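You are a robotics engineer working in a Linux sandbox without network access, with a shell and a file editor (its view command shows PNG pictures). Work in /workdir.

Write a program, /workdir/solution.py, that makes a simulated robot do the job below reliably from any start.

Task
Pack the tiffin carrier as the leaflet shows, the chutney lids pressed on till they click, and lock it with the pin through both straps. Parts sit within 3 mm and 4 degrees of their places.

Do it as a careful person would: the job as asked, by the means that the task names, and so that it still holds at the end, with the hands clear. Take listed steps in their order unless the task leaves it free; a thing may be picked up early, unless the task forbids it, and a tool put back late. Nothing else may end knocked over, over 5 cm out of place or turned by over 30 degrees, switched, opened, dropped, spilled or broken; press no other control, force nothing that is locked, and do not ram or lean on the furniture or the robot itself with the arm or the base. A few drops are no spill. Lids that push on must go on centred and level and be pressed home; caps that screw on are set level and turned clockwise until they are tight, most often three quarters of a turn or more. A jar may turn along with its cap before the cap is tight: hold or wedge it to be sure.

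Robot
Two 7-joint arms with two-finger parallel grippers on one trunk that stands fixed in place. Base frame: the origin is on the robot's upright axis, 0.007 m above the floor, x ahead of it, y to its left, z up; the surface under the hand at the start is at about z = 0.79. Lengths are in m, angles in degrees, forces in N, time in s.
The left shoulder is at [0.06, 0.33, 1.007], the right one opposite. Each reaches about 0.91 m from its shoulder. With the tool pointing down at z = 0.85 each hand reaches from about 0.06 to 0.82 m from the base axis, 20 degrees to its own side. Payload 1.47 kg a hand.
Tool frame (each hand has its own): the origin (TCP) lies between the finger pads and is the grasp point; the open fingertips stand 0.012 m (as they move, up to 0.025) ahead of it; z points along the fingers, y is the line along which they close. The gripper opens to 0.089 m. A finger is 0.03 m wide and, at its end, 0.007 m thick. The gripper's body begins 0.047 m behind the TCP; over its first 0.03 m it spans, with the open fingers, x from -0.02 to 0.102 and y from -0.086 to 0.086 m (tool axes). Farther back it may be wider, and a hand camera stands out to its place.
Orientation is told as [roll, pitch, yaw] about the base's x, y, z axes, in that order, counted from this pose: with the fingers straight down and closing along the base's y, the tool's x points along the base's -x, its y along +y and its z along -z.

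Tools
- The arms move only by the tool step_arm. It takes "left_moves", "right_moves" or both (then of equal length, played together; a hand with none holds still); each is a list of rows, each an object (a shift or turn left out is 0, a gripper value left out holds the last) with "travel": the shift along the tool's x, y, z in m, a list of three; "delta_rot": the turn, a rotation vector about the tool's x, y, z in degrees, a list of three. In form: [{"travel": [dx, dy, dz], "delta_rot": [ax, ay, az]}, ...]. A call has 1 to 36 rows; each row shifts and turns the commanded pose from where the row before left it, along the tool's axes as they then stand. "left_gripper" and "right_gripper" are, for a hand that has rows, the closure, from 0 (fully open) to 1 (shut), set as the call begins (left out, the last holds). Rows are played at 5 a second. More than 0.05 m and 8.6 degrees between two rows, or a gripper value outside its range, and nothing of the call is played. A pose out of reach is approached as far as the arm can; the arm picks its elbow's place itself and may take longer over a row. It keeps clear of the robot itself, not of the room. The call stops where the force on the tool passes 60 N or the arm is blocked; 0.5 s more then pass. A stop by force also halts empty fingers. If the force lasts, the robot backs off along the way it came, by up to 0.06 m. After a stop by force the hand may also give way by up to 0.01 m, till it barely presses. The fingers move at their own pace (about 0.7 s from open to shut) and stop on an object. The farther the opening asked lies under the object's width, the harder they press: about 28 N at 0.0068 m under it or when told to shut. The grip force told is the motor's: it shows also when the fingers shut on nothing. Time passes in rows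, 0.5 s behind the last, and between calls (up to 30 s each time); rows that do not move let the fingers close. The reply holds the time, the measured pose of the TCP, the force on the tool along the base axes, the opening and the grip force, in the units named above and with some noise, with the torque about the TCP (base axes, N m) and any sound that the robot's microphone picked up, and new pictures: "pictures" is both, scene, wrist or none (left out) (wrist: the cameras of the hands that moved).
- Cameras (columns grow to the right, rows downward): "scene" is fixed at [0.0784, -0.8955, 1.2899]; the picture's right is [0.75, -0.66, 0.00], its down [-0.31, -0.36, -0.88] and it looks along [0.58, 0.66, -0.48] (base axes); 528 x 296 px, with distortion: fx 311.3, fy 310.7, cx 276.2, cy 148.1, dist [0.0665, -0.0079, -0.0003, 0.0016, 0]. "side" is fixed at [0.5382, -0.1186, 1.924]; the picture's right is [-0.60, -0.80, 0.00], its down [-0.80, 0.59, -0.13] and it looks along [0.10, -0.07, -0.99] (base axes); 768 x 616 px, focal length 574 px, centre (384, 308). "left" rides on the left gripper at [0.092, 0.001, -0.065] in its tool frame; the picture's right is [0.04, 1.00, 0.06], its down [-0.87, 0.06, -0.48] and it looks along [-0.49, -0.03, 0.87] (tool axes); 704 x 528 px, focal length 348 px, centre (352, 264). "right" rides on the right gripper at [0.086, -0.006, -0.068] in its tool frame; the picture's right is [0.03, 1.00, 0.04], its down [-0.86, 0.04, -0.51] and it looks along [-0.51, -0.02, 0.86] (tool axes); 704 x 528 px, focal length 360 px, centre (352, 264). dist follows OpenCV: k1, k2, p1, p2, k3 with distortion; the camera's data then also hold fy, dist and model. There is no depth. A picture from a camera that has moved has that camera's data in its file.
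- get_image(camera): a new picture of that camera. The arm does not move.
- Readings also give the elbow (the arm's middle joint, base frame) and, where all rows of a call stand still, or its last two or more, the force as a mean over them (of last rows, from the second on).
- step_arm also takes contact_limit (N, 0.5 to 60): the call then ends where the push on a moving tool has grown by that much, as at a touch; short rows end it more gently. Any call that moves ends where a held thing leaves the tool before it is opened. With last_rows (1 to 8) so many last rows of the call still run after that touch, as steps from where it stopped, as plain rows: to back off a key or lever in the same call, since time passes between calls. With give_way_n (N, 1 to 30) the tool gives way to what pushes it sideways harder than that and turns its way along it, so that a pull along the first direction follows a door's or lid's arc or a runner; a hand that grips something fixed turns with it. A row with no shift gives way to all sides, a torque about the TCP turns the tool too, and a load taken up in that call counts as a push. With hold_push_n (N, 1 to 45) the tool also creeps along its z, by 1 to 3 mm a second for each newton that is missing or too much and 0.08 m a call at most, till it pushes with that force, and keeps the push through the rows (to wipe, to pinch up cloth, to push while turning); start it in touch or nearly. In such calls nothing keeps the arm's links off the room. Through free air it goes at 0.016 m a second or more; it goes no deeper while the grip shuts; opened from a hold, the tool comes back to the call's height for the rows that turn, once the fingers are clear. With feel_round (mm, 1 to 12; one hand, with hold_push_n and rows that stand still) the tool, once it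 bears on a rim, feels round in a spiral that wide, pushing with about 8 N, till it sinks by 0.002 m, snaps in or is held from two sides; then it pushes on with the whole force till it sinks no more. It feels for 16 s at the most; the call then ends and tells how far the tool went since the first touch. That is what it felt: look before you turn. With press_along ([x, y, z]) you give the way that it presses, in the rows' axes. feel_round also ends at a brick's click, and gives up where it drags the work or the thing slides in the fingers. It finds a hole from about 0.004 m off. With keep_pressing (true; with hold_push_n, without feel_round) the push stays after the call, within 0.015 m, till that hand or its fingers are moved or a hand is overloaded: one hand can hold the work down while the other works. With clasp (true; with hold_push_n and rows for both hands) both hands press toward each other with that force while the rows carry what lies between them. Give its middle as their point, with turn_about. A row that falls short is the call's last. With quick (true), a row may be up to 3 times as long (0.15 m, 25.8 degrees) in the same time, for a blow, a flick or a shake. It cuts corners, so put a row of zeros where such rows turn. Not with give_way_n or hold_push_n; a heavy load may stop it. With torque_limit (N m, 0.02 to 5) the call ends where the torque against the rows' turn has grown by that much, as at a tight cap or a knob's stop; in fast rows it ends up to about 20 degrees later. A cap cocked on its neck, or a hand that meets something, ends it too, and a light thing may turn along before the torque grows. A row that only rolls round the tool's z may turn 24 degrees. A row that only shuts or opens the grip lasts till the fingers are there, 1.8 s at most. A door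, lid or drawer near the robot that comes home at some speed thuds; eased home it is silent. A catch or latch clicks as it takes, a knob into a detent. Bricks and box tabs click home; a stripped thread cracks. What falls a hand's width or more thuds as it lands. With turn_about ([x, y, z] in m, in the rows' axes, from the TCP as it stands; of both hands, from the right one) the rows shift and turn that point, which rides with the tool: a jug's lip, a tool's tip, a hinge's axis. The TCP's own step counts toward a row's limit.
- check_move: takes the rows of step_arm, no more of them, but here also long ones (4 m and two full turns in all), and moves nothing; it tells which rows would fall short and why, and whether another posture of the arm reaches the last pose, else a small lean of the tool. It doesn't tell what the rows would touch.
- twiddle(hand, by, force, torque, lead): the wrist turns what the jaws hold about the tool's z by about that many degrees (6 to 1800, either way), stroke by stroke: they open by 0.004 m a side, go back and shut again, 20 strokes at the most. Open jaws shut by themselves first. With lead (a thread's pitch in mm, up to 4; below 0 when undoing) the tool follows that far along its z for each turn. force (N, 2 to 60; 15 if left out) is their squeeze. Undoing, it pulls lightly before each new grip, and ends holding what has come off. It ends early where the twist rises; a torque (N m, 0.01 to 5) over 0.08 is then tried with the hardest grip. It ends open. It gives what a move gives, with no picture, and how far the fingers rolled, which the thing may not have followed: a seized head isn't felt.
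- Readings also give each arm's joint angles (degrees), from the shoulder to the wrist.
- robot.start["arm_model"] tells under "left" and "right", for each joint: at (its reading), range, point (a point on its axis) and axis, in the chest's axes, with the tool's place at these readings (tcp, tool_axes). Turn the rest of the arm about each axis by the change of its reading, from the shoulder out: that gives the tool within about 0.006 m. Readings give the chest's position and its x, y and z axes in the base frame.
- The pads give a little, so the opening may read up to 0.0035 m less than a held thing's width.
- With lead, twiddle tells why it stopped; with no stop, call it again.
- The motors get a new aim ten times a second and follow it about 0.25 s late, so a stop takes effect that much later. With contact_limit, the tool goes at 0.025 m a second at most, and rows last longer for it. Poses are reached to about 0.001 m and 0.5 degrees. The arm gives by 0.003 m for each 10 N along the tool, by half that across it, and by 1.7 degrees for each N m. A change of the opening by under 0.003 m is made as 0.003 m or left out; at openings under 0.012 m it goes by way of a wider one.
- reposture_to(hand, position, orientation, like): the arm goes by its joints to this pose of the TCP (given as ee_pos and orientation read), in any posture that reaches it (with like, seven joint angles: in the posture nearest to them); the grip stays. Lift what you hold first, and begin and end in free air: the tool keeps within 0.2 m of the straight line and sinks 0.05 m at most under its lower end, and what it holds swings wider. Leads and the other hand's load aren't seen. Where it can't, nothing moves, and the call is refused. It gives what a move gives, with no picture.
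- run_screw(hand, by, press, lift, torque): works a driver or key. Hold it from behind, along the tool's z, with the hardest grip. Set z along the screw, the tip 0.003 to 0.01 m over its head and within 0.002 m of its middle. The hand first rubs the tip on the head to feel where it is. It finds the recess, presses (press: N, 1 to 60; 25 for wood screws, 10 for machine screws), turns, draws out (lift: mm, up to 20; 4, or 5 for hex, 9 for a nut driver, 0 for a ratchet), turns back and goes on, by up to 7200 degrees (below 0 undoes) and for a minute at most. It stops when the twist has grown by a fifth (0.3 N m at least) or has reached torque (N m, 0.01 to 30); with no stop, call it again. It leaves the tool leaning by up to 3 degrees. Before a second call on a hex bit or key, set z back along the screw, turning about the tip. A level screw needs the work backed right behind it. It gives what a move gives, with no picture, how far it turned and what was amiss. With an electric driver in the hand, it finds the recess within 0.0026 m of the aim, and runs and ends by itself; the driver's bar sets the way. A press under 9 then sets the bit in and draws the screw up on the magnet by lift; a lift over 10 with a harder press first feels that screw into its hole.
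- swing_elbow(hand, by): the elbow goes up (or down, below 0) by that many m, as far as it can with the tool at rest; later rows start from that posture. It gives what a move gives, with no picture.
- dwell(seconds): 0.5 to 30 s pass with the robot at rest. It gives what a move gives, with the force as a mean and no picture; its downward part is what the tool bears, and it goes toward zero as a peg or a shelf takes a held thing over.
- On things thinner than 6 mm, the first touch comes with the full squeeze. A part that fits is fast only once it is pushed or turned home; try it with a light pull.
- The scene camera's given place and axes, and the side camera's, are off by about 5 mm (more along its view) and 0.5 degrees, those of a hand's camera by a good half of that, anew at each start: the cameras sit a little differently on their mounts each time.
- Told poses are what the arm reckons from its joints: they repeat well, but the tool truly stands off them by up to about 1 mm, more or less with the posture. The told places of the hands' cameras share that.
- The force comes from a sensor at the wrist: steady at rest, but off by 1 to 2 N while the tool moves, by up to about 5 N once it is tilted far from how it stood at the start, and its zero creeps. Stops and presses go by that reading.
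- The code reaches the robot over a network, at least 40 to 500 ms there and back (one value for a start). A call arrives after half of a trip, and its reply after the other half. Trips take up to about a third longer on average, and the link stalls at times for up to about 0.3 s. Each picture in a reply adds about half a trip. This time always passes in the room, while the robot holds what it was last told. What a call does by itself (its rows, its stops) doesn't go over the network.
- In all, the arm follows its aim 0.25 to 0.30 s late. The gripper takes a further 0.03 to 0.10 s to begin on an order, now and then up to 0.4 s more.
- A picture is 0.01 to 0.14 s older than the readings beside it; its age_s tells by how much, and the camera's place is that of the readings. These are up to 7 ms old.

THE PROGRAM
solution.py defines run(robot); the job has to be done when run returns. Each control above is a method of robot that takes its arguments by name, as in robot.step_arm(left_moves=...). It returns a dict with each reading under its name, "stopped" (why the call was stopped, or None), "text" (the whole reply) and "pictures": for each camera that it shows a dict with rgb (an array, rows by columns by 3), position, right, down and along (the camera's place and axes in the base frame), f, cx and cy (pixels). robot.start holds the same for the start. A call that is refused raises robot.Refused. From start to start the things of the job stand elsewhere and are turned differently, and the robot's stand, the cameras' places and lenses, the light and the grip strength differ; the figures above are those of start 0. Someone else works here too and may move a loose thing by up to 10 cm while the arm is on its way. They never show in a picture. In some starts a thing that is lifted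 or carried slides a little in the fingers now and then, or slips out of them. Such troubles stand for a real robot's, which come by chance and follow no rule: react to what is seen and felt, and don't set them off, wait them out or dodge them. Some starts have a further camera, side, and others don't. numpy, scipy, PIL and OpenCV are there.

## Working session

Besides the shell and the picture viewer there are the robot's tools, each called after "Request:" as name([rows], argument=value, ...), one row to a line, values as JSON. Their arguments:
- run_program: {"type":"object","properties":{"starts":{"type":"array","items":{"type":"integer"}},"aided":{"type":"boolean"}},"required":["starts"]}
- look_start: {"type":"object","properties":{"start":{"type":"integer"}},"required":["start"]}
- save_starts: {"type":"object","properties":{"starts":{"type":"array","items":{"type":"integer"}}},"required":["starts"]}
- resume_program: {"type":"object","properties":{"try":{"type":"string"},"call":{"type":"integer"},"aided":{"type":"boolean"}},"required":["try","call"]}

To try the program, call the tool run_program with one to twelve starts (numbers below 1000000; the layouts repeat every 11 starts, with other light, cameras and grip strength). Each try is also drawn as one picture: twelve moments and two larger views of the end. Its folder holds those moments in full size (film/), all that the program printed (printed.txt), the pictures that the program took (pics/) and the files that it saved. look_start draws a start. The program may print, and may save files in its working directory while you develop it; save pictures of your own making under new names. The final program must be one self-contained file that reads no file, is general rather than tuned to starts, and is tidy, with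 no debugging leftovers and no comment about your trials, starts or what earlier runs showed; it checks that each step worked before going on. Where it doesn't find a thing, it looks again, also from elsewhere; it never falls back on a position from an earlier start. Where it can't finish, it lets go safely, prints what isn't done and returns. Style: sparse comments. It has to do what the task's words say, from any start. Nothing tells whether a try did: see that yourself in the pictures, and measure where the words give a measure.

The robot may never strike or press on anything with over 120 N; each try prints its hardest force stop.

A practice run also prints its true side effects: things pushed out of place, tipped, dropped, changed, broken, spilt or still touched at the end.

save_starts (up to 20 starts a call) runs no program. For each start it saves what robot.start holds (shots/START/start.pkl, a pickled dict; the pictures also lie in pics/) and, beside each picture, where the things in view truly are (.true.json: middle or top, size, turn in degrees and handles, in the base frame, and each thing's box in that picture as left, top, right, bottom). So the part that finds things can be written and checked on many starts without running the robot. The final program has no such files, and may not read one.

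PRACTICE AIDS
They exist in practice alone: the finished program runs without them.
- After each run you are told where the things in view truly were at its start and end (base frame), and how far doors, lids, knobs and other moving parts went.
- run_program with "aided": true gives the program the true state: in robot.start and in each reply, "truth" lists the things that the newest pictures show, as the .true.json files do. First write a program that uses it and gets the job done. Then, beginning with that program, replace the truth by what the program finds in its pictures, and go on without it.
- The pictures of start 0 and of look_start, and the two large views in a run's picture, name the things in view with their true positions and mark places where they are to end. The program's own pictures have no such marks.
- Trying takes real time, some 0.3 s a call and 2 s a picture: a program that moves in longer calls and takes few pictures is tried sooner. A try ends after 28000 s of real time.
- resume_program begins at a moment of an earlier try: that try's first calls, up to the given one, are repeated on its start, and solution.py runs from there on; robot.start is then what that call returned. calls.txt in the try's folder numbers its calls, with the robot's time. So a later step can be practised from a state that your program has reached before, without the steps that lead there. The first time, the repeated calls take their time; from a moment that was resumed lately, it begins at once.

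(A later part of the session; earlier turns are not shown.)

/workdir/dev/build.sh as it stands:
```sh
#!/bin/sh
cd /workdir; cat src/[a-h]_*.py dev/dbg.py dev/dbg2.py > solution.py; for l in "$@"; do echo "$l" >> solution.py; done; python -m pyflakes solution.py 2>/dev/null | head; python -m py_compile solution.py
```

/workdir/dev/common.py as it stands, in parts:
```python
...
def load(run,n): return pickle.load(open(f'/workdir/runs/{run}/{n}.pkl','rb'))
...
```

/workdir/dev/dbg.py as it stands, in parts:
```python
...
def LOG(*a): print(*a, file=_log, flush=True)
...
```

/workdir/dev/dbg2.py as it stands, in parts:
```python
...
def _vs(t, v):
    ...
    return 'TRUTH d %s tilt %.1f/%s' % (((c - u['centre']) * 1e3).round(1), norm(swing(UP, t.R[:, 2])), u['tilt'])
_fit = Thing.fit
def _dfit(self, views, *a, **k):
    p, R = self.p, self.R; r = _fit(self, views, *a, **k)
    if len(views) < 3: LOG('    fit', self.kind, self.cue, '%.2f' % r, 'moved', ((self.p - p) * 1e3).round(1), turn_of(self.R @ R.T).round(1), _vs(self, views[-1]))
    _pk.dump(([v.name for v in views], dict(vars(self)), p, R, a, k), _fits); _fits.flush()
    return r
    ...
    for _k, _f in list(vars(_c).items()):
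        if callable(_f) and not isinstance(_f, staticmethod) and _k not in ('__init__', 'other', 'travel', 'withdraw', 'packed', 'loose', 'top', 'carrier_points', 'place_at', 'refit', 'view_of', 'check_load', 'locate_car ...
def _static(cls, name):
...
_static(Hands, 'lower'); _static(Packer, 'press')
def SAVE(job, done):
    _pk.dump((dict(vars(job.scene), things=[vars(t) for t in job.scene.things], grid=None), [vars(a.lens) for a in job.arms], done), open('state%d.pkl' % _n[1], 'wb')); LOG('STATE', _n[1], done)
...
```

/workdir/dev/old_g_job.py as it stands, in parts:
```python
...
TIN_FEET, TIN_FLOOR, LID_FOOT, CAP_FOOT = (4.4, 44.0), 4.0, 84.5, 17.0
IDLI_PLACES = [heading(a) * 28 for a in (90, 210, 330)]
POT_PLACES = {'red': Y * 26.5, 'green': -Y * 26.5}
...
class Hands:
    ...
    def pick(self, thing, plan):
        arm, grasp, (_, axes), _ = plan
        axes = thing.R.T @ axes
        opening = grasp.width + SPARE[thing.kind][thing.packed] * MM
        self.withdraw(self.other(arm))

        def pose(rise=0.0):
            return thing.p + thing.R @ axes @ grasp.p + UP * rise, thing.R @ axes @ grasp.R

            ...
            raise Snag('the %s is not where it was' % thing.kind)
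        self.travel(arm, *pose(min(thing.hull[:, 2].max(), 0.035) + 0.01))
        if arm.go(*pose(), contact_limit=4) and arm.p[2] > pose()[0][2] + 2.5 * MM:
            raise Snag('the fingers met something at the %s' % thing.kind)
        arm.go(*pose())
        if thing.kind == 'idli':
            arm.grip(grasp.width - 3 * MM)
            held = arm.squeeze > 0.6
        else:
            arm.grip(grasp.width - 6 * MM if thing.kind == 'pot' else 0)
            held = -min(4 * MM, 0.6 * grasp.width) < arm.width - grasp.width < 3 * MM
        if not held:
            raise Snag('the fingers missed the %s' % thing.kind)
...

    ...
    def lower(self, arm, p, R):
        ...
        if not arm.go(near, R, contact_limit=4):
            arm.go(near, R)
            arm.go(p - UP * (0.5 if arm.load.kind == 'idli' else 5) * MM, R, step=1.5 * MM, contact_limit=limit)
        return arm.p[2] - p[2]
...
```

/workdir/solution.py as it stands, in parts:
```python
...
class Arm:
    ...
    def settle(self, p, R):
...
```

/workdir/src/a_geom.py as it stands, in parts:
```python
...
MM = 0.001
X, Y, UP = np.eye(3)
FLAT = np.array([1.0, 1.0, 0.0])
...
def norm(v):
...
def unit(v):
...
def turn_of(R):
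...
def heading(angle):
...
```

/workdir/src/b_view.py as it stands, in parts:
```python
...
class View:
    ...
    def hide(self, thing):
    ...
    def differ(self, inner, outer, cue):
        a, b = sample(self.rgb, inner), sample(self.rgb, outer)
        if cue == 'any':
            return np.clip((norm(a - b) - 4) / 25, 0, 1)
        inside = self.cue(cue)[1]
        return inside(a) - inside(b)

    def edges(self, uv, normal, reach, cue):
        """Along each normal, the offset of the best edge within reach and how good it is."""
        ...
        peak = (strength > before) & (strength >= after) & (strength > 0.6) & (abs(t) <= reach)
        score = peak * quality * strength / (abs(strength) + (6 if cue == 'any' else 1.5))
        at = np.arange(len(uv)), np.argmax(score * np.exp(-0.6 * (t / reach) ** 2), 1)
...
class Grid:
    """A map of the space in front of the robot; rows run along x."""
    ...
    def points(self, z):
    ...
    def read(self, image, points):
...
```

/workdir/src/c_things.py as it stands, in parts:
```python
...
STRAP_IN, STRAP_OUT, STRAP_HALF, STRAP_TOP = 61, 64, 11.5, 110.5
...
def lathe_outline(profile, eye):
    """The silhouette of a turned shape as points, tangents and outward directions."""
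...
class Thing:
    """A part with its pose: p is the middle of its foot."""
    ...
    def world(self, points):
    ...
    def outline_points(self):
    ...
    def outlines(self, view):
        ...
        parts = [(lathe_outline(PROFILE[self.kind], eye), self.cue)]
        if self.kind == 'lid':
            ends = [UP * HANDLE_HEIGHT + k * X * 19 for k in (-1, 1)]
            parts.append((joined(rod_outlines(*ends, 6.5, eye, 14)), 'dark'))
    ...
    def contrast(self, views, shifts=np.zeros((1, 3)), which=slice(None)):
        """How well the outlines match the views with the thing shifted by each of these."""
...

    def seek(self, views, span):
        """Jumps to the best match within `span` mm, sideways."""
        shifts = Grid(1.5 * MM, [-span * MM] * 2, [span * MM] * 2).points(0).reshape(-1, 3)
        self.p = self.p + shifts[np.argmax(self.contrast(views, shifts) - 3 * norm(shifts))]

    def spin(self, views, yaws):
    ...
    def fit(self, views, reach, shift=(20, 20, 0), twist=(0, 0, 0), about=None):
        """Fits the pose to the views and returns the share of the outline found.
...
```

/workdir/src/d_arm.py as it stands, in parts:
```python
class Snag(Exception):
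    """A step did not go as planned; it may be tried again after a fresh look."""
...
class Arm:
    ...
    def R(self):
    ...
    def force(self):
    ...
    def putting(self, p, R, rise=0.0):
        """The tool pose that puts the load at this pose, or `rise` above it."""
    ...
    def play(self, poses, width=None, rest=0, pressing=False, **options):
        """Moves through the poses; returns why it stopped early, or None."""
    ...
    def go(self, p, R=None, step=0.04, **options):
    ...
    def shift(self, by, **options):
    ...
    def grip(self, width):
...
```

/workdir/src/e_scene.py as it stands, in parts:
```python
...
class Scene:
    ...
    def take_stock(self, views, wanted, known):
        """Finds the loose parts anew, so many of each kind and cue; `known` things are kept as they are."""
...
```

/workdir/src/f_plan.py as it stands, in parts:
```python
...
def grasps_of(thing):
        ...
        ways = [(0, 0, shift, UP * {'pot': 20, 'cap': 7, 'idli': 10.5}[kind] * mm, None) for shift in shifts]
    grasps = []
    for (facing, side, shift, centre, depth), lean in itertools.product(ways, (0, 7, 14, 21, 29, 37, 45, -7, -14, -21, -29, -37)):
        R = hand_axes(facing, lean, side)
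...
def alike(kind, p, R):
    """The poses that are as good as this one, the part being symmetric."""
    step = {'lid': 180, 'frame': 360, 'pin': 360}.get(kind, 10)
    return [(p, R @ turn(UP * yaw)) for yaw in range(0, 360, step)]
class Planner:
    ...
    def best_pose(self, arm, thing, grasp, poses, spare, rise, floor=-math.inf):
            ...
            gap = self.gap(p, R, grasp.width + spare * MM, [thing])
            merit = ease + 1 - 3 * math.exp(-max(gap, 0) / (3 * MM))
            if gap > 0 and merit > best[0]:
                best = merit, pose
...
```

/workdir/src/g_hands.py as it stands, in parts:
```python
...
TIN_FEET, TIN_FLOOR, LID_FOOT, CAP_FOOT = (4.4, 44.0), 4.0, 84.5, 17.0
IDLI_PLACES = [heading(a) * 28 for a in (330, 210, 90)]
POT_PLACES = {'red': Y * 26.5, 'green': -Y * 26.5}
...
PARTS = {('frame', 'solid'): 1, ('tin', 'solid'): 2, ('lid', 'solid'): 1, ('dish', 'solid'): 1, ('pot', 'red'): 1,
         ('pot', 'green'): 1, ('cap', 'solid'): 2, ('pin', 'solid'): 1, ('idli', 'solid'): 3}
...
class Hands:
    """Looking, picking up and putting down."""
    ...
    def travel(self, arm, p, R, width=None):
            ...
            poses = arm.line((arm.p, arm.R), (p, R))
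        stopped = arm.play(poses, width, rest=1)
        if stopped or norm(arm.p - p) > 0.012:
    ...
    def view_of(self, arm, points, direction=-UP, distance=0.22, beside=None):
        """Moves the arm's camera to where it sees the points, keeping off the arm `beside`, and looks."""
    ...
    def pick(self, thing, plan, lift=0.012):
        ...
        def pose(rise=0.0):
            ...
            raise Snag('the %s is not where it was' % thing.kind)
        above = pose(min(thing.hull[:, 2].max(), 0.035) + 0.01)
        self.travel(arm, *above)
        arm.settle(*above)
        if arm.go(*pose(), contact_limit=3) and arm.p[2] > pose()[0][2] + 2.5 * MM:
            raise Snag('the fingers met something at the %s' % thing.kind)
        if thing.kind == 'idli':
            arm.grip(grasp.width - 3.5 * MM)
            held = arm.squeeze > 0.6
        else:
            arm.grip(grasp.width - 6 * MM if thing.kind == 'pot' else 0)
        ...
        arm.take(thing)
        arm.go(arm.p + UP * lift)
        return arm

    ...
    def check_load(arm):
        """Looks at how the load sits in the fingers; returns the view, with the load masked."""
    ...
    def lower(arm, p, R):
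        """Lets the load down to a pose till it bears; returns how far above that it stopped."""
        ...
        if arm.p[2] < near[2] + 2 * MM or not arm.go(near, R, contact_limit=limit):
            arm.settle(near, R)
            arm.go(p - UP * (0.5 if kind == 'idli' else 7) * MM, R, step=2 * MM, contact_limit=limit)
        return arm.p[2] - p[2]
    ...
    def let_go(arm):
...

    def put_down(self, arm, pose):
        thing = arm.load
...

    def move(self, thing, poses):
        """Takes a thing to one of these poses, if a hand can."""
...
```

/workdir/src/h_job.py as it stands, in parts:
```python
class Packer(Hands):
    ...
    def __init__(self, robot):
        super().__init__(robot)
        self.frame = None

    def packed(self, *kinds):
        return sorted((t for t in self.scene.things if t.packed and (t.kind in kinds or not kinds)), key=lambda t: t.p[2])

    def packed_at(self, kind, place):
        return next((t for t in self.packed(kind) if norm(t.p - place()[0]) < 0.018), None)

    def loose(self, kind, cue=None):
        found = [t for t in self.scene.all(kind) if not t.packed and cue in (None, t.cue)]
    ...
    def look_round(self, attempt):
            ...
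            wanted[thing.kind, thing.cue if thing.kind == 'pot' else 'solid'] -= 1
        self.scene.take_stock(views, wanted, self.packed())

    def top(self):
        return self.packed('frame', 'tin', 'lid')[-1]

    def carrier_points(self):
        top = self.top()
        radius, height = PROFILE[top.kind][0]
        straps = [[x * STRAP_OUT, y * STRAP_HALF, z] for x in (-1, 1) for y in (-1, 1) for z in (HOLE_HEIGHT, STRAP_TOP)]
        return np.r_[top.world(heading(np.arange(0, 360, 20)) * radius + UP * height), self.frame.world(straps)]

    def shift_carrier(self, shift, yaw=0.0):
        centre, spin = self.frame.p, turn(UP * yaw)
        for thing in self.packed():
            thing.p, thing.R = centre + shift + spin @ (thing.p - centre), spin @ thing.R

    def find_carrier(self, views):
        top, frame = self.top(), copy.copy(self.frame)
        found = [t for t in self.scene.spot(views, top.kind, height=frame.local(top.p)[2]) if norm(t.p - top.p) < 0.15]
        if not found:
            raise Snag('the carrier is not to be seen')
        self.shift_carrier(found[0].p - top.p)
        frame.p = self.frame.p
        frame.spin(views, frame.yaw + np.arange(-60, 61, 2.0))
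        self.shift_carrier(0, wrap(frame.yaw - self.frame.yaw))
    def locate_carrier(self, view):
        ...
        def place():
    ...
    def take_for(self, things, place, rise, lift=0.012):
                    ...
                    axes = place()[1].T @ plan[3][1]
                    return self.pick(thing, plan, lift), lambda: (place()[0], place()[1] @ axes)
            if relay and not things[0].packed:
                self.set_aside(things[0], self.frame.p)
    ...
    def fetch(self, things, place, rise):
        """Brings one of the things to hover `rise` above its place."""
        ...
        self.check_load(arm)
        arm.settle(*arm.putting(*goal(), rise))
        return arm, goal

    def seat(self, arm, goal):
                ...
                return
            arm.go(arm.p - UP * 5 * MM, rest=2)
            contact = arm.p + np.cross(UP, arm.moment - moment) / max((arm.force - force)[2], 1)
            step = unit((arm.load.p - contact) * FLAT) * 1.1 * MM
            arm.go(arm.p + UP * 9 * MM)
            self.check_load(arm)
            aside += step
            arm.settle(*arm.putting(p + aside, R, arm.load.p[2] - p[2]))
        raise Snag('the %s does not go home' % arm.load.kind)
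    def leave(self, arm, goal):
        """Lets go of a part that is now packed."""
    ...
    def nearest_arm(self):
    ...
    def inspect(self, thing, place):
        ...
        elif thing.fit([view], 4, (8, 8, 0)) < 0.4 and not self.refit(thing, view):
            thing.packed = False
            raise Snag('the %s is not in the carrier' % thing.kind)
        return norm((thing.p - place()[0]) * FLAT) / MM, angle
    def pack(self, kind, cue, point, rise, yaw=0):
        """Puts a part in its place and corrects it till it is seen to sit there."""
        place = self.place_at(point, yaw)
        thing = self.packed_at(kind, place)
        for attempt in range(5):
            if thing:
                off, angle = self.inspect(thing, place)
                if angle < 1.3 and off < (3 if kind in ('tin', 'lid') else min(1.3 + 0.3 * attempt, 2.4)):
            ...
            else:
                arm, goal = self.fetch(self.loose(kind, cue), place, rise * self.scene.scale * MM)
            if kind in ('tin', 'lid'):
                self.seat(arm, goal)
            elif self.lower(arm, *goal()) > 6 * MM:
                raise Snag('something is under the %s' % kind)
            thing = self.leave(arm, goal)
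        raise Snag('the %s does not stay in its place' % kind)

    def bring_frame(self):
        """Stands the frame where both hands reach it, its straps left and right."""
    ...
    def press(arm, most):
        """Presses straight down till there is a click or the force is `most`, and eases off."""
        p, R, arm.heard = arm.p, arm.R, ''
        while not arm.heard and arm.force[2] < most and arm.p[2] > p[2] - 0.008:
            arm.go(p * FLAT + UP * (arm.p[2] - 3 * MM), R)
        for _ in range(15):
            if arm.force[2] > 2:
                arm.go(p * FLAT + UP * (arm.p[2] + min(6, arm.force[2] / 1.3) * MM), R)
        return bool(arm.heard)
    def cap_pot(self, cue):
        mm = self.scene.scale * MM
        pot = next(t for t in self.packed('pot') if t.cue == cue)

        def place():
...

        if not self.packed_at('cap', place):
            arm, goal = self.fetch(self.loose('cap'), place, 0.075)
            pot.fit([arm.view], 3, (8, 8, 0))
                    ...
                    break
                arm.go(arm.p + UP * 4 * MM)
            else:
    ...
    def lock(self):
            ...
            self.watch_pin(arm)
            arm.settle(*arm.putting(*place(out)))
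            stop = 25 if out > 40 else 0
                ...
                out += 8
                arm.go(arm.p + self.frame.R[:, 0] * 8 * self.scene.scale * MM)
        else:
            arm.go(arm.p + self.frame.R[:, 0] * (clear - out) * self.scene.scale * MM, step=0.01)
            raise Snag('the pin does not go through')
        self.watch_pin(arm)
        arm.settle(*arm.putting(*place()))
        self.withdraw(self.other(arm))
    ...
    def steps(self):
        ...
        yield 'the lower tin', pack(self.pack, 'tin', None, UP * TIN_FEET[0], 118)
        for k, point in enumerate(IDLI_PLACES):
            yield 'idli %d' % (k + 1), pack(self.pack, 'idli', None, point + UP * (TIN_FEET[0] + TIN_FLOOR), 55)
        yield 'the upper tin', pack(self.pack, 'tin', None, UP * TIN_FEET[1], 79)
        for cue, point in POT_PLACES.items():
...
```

```bash
cd /workdir && python - <<'E'
def edit(p,*pairs):
    s=open(p).read()
    for a,b in zip(pairs[::2],pairs[1::2]):
        assert s.count(a)==1,(p,a,s.count(a)); s=s.replace(a,b)
    open(p,'w').write(s)
open('dev/edit.py','w').write('''def edit(p,*pairs):
    p='/workdir/'+p; s=open(p).read()
    for a,b in zip(pairs[::2],pairs[1::2]):
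        assert s.count(a)==1,(p,a,s.count(a)); s=s.replace(a,b)
    open(p,'w').write(s)
def between(p,a,b,new):
    p='/workdir/'+p; s=open(p).read(); i=s.index(a); j=s.index(b,i) if b else len(s)
    open(p,'w').write(s[:i]+new+s[j:])
''')
exec(open('dev/edit.py').read())
edit('src/b_view.py',"""        if cue == 'any':
            return np.clip((norm""","""        if cue in ('any', 'bright'):
            return np.clip((norm""",
"""        if cue == 'any':
            strength, quality = norm(fall) / 1.7, 1.0
        else:
            mix, inside = self.cue(cue)
            strength, level = fall @ np.array(mix), inside(rgb)
""","""        if cue in ('any', 'bright'):
            strength, quality, clear = norm(fall) / 1.7 if cue == 'any' else fall.mean(-1), 1.0, 6
        else:
            mix, inside = self.cue(cue)
            strength, level, clear = fall @ np.array(mix), inside(rgb), 1.5
""","(abs(strength) + (6 if cue == 'any' else 1.5))","(abs(strength) + clear)")
edit('src/c_things.py',"""        if self.kind == 'lid':
            ends""","""        if self.kind == 'tin' and self.cue == 'any':
            floor = lathe_outline([(52.7, 4)], eye)
            open_to_view = norm((floor[0] + (eye - floor[0]) * 40.3 / (eye[2] - 4)) * FLAT) < 55
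            parts += [(lathe_outline([(56.7, 44.3)], eye), 'any'), ([part[open_to_view] for part in floor], 'bright')]
        if self.kind == 'lid':
            ends""")
edit('src/f_plan.py',"itertools.product(ways, (0, 7, 14, 21, 29, 37, 45, -7, -14, -21, -29, -37))","itertools.product(ways, leans)",
"    grasps = []\n","    grasps, leans = [], (0, 7, 14, 21, 29, 37, 45, -7, -14, -21, -29, -37) + (3.5, 10.5, 17.5) * (kind == 'idli')\n",
"'pin': 360}.get(kind, 10)","'pin': 360, 'idli': 5}.get(kind, 10)",
"""            merit = ease + 1 - 3 * math.exp(-max(gap, 0) / (3 * MM))
            if gap > 0 and merit > best[0]:""","""            merit = ease + 1 - 3 * math.exp(-gap / (3 * MM))
            if gap > -1.5 * MM and merit > best[0]:""")
edit('src/g_hands.py',"""        above = pose(min(thing.hull[:, 2].max(), 0.035) + 0.01)
        self.travel(arm, *above)
        arm.settle(*above)
""","""        self.travel(arm, *pose(min(thing.hull[:, 2].max(), 0.035) + 0.01))
""","""            arm.grip(grasp.width - 3.5 * MM)
            held = arm.squeeze > 0.6
""","""            arm.grip(grasp.width - 3 * MM)
            if arm.squeeze < 2:
                arm.grip(grasp.width + 2 * MM)
                arm.grip(grasp.width - 4 * MM)
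            held = arm.squeeze > 0.8
""","        arm.go(arm.p + UP * lift)\n","        arm.shift(UP * lift)\n",
"""            arm.settle(near, R)
""","""            arm.go(near, R)
""","stopped = arm.play(poses, width, rest=1)","stopped = arm.play(poses, width)",
"IDLI_PLACES = [heading(a) * 28 for a in (330, 210, 90)]","IDLI_PLACES = [heading(a) * 28 for a in (90, 210, 330)]")
between('src/g_hands.py',"    def put_down(self","    def move(self",'''    def set_down(self, arm, p, R):
        """Lowers the load onto a flat place; one that lands early may have slid in the fingers."""
        for _ in range(3):
            if self.lower(arm, p, R) < 3 * MM:
                return
            self.check_load(arm)
            if arm.load.outline_points()[:, 2].min() - p[2] < 4 * MM:
                return
            arm.shift(UP * 8 * MM)
        raise Snag('something is under the %s' % arm.load.kind)

    def put_down(self, arm, pose):
        thing = arm.load
        self.travel(arm, *arm.putting(*pose, 0.03))
        self.check_load(arm)
        self.set_down(arm, *pose)
        self.let_go(arm)
        thing.p, thing.R = pose

''')
edit('src/h_job.py',"        self.frame = None\n\n    def packed(","        self.frame, self.slots = None, {}\n\n    def packed(",
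'''    def packed_at(self, kind, place):
        return next((t for t in self.packed(kind) if norm(t.p - place()[0]) < 0.018), None)
''','''    def strays(self, kind, cue=None):
        return [t for t in self.packed(kind) if t not in self.slots.values() and cue in (None, t.cue)]
''','''        self.scene.take_stock(views, wanted, self.packed())
''','''        self.scene.take_stock(views, wanted, self.packed())
        for (kind, cue), count in PARTS.items():
            found = [t for t in self.scene.all(kind) if kind != 'pot' or t.cue == cue]
            if len(found) < count and kind in ('idli', 'pot', 'cap') and self.frame and self.top().kind == 'tin':
                self.search_tin(kind, cue if kind == 'pot' else 'any')

    def search_tin(self, kind, cue):
        """Looks in the open tin for a small thing that may have fallen into it."""
        arm, tin = self.nearest_arm(), self.top()
        views = [self.view_of(arm, self.carrier_points(), unit(side * X - UP), 0.19 * self.scene.scale) for side in (0.25, -0.25)]
        self.locate_carrier(views[-1])
        for view, other in itertools.product(views, self.packed('idli', 'pot', 'cap')):
            if other.p[2] > tin.p[2]:
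                view.hide(other)
        found = []
        for height in (0, 24) if kind == 'cap' else (0,):
            thing = Thing(kind, tin.world(UP * (TIN_FLOOR + height)), self.scene.scale, cue=cue)
            thing.seek(views, 35 * self.scene.scale, 0)
            found.append((thing.fit(views, 3, (6, 6, 6), (15, 15, 0)), thing))
        share, thing = max(found, key=lambda f: f[0])
        if share > 0.6:
            thing.packed, thing.R = True, np.eye(3)
            self.scene.things.append(thing)
''',"        arm.settle(*arm.putting(*goal(), rise))\n","        arm.go(*arm.putting(*goal(), rise))\n",
"arm.go(arm.p - UP * 5 * MM, rest=2)","arm.shift(-UP * 5 * MM, rest=2, pressing=True)",
"arm.go(arm.p + UP * 9 * MM)","arm.shift(UP * 9 * MM)",
"arm.settle(*arm.putting(p + aside, R, arm.load.p[2] - p[2]))","arm.go(*arm.putting(p + aside, R, arm.load.p[2] - p[2]))",
"""            thing.packed = False
            raise Snag('the %s is not in the carrier'""","""            self.unpack(thing)
            raise Snag('the %s is not in the carrier'""",
"""                    return self.pick(thing, plan, lift), lambda: (place()[0], place()[1] @ axes)
""","""                    arm = self.pick(thing, plan, lift)
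                    self.unpack(thing)
                    return arm, lambda: (place()[0], place()[1] @ axes)
""","    def loose(self",'''    def unpack(self, thing):
        thing.packed = False
        self.slots = {place: other for place, other in self.slots.items() if other is not thing}

    def loose(self''',
"""        thing = self.packed_at(kind, place)
        for attempt in range(5):
            if thing:""","""        for attempt in range(5):
            thing = self.slots.get(tuple(point))
            if thing:""",
"self.fetch(self.loose(kind, cue), place","self.fetch(self.strays(kind, cue) or self.loose(kind, cue), place",
"""            elif self.lower(arm, *goal()) > 6 * MM:
                raise Snag('something is under the %s' % kind)
            thing = self.leave(arm, goal)
""","""            else:
                self.set_down(arm, *goal())
            self.slots[tuple(point)] = self.leave(arm, goal)
""","""        p, R, arm.heard = arm.p, arm.R, ''
""","""        p, arm.heard = arm.p, ''
""","arm.go(p * FLAT + UP * (arm.p[2] - 3 * MM), R)","arm.shift((p - arm.p) * FLAT - UP * 3 * MM, pressing=True)",
"arm.go(p * FLAT + UP * (arm.p[2] + min(6, arm.force[2] / 1.3) * MM), R)","arm.shift((p - arm.p) * FLAT + UP * min(6, arm.force[2] / 1.3) * MM, pressing=True)",
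"""        pot = next(t for t in self.packed('pot') if t.cue == cue)
""","""        point = POT_PLACES[cue] + UP * (TIN_FEET[1] + TIN_FLOOR + CAP_FOOT)
        pot = next(t for t in self.packed('pot') if t.cue == cue)
""","""        if not self.packed_at('cap', place):
            arm, goal = self.fetch(self.loose('cap'), place, 0.075)""","""        if tuple(point) not in self.slots:
            arm, goal = self.fetch(self.strays('cap') or self.loose('cap'), place, 0.075)""",
"arm.go(arm.p + UP * 4 * MM)","arm.shift(UP * 4 * MM)",
"""            self.leave(arm, goal)
        self.pack('cap', None, POT_PLACES[cue] + UP * (TIN_FEET[1] + TIN_FLOOR + CAP_FOOT), 0)
""","""            self.slots[tuple(point)] = self.leave(arm, goal)
        self.scene.things.remove(pot)
        try:
            self.pack('cap', None, point, 0)
        finally:
            self.scene.things.append(pot)
        pot.p = self.slots[tuple(point)].p - UP * CAP_FOOT * mm
""","arm.settle(*arm.putting(*place(out)))","arm.go(*arm.putting(*place(out)))","arm.settle(*arm.putting(*place()))","arm.go(*arm.putting(*place()))",
"arm.go(arm.p + self.frame.R[:, 0] * 8 * self.scene.scale * MM)","arm.shift(self.frame.R[:, 0] * 8 * self.scene.scale * MM)",
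"arm.go(arm.p + self.frame.R[:, 0] * (clear - out)","arm.shift(self.frame.R[:, 0] * (clear - out)",
"""        for k, point in enumerate(IDLI_PLACES):
            yield 'idli %d' % (k + 1), pack(self.pack, 'idli', None, point + UP * (TIN_FEET[0] + TIN_FLOOR), 55)
""","""        for k in range(3):
            yield 'idli %d' % (k + 1), pack(self.pack_idli, k)
""","    def bring_frame(self):",'''    def pack_idli(self, k):
        # Tall straps leave the hand little room at the two front places, so there these are filled first.
        order = -1 if STRAP_TOP * self.scene.scale > 128 else 1
        self.pack('idli', None, IDLI_PLACES[::order][k] + UP * (TIN_FEET[0] + TIN_FLOOR), 55)

    def bring_frame(self):''')
edit('src/c_things.py','''    def seek(self, views, span):
        """Jumps to the best match within `span` mm, sideways."""
        shifts = Grid(1.5 * MM, [-span * MM] * 2, [span * MM] * 2).points(0).reshape(-1, 3)
        self.p = self.p + shifts[np.argmax(self.contrast(views, shifts) - 3 * norm(shifts))]
''','''    def seek(self, views, span, reluctance=3):
        """Jumps to the best match within `span` mm, sideways."""
        shifts = Grid(1.5 * MM, [-span * MM] * 2, [span * MM] * 2).points(0).reshape(-1, 3)
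        shifts = shifts[norm(shifts) <= span * MM]
        self.p = self.p + shifts[np.argmax(self.contrast(views, shifts) - reluctance * norm(shifts))]
''')
edit('dev/dbg2.py',"    if len(views) < 3: LOG(","    if len(views) < 3 and not _mute: LOG(","_fit = Thing.fit\n","_fit = Thing.fit; _mute = []\n",
"r = _fit(self, views, *a, **k)\n","r = _fit(self, views, *a, **k)\n    if _mute: _mute.append(round(r, 2)); return r\n",
"'packed_at',","'strays', 'unpack', 'leave', 'sweep', 'set_down',",
"def SAVE(job","""_cl = Hands.check_load
def _dcl(arm):
    t = arm.load; p, R = t.p, t.R; _mute.append(0)
    try: v = _cl(arm)
    finally: sh = _mute[1:]; _mute.clear()
    LOG('    load', t.kind, sh, 'moved(tool)', ((t.p - p) @ arm.R * 1e3).round(1), (turn_of(t.R @ R.T) @ arm.R).round(1), _vs(t, v), v.name)
    _pk.dump(([v.name], dict(vars(t)), p, R, (0,) * 4, {}), _fits); _fits.flush()
    return v
Hands.check_load = staticmethod(_dcl)
def SAVE(job""","_vs(self, views[-1]))","_vs(self, views[-1]), views[-1].name)")
E
dev/build.sh "MOST_SNAGS = 3"
```

```text
(no output)
```

Request:
run_program(starts=[4,0,6], aided=true)

```text
start 4: the program ran to its end; ended at 625 s after 245 calls; force stops 0; side effects: none; picture: runs/012_start4/film.png
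truly, at the start (base frame, m): tiffin frame middle [0.753, -0.176, 0.769], turned -128.0 degrees; tiffin tin middle [0.592, -0.011, 0.733], turned 169.0 degrees; tiffin tin middle [0.575, -0.238, 0.733], turned -175.0 degrees; idli middle [0.773, 0.207, 0.723], turned 17.0 degrees; idli middle [0.684, 0.241, 0.723], turned 97.0 degrees; idli middle [0.705, 0.183, 0.723], turned -104.0 degrees; mint chutney pot middle [0.61, -0.404, 0.722], turned 178.0 degrees; tomato chutney pot middle [0.627, -0.473, 0.722], turned 167.0 degrees; tiffin lid middle [0.76, 0.014, 0.734], turned -72.0 degrees; locking pin middle [0.725, -0.43, 0.714], turned -58.0 degrees; chutney pot lid middle [0.477, -0.396, 0.714], turned 169.0 degrees; chutney pot lid middle [0.527, -0.483, 0.714], turned 166.0 degrees; cream cleaner middle [0.485, -0.674, 0.813], turned 62.0 degrees
truly, at the end (base frame, m): tiffin frame middle [0.591, 0.0, 0.769], turned -90.0 degrees; tiffin tin middle [0.65, 0.38, 0.733], turned 141.0 degrees; tiffin tin middle [0.591, 0.0, 0.738], turned -115.0 degrees; idli middle [0.576, -0.025, 0.728], turned -97.0 degrees; idli middle [0.576, 0.026, 0.728], turned 88.0 degrees; idli middle [0.62, 0.001, 0.728], turned -27.0 degrees; mint chutney pot middle [0.61, -0.404, 0.722], turned 178.0 degrees; tomato chutney pot middle [0.627, -0.473, 0.722], turned 167.0 degrees; tiffin lid middle [0.76, 0.014, 0.734], turned -72.0 degrees; locking pin middle [0.725, -0.43, 0.714], turned -58.0 degrees; chutney pot lid middle [0.477, -0.396, 0.714], turned 169.0 degrees; chutney pot lid middle [0.527, -0.483, 0.714], turned 166.0 degrees
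Snag: the fingers missed the tin
Snag: the carrier is not where it was
Snag: no tin is to be seen
Not done: the upper tin, the red pot, the green pot, the lid of the red pot, the lid of the green pot, the lid, the pin

start 0: the program ran to its end; ended at 858 s after 343 calls; force stops 0; side effects: none; picture: runs/012_start0/film.png
truly, at the start (base frame, m): tiffin frame middle [0.745, -0.217, 0.861], turned -119.0 degrees; tiffin tin middle [0.858, -0.017, 0.819], turned 169.0 degrees; tiffin tin middle [0.539, -0.267, 0.819], turned 173.0 degrees; idli middle [0.719, 0.178, 0.807], turned -27.0 degrees; idli middle [0.656, 0.229, 0.807], turned 150.0 degrees; idli middle [0.652, 0.135, 0.807], turned -97.0 degrees; mint chutney pot middle [0.585, -0.477, 0.805], turned 160.0 degrees; tomato chutney pot middle [0.541, -0.573, 0.805], turned -157.0 degrees; tiffin lid middle [0.568, -0.071, 0.82], turned -87.0 degrees; locking pin middle [0.699, -0.501, 0.797], turned -118.0 degrees; chutney pot lid middle [0.469, -0.426, 0.797], turned 149.0 degrees; chutney pot lid middle [0.433, -0.568, 0.797], turned 149.0 degrees; steel idli dish middle [0.69, 0.183, 0.802], turned 175.0 degrees
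truly, at the end (base frame, m): tiffin frame middle [0.59, 0.0, 0.861], turned -90.0 degrees; tiffin tin middle [0.59, 0.0, 0.825], turned 170.0 degrees; tiffin tin middle [0.59, -0.001, 0.877], turned -61.0 degrees; idli middle [0.571, 0.031, 0.813], turned 103.0 degrees; idli middle [0.626, 0.001, 0.813], turned 25.0 degrees; idli middle [0.572, -0.031, 0.813], turned -92.0 degrees; mint chutney pot middle [0.556, 0.0, 0.868], turned 161.0 degrees; tomato chutney pot middle [0.624, -0.004, 0.868], turned -127.0 degrees; tiffin lid middle [0.681, 0.389, 0.82], turned -27.0 degrees; locking pin middle [0.699, -0.501, 0.797], turned -118.0 degrees; chutney pot lid middle [0.471, -0.423, 0.797], turned 145.0 degrees; chutney pot lid middle [0.433, -0.568, 0.797], turned 149.0 degrees
Snag: the tin slipped out of the fingers
Snag: the cap of the red pot does not click
Snag: the cap of the red pot does not click
Not done: the lid of the red pot, the lid of the green pot, the lid, the pin

start 6: the program ran to its end; ended at 903 s after 427 calls; force stops 0; side effects: none; picture: runs/012_start6/film.png
truly, at the start (base frame, m): tiffin frame middle [0.755, -0.191, 0.753], turned -112.0 degrees; tiffin tin middle [0.596, 0.001, 0.72], turned 178.0 degrees; tiffin tin middle [0.57, -0.218, 0.72], turned -179.0 degrees; idli middle [0.693, 0.196, 0.711], turned 54.0 degrees; idli middle [0.643, 0.234, 0.711], turned 10.0 degrees; idli middle [0.612, 0.185, 0.711], turned 51.0 degrees; mint chutney pot middle [0.592, -0.477, 0.71], turned 156.0 degrees; tomato chutney pot middle [0.609, -0.349, 0.71], turned -174.0 degrees; tiffin lid middle [0.758, 0.026, 0.721], turned -88.0 degrees; locking pin middle [0.746, -0.346, 0.703], turned -117.0 degrees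; chutney pot lid middle [0.504, -0.377, 0.703], turned 165.0 degrees; chutney pot lid middle [0.5, -0.483, 0.703], turned 150.0 degrees; steel idli dish middle [0.652, 0.2, 0.707], turned 160.0 degrees
truly, at the end (base frame, m): tiffin frame middle [0.602, -0.002, 0.753], turned -86.0 degrees; tiffin tin middle [0.605, -0.002, 0.765], turned 104.0 degrees; tiffin tin middle [0.604, -0.002, 0.725], turned -164.0 degrees; idli middle [0.588, 0.019, 0.716], turned -134.0 degrees; idli middle [0.592, -0.026, 0.716], turned -31.0 degrees; idli middle [0.631, -0.001, 0.716], turned -154.0 degrees; mint chutney pot middle [0.577, -0.006, 0.758], turned 160.0 degrees; tomato chutney pot middle [0.629, 0.0, 0.758], turned -174.0 degrees; tiffin lid middle [0.606, -0.003, 0.806], turned -83.0 degrees; locking pin middle [0.604, -0.008, 0.793], turned -86.0 degrees; chutney pot lid middle [0.629, 0.0, 0.768], turned 138.0 degrees; chutney pot lid middle [0.577, -0.006, 0.768], turned 146.0 degrees
Snag: the idli slipped out of the fingers
The carrier is packed and locked.
```

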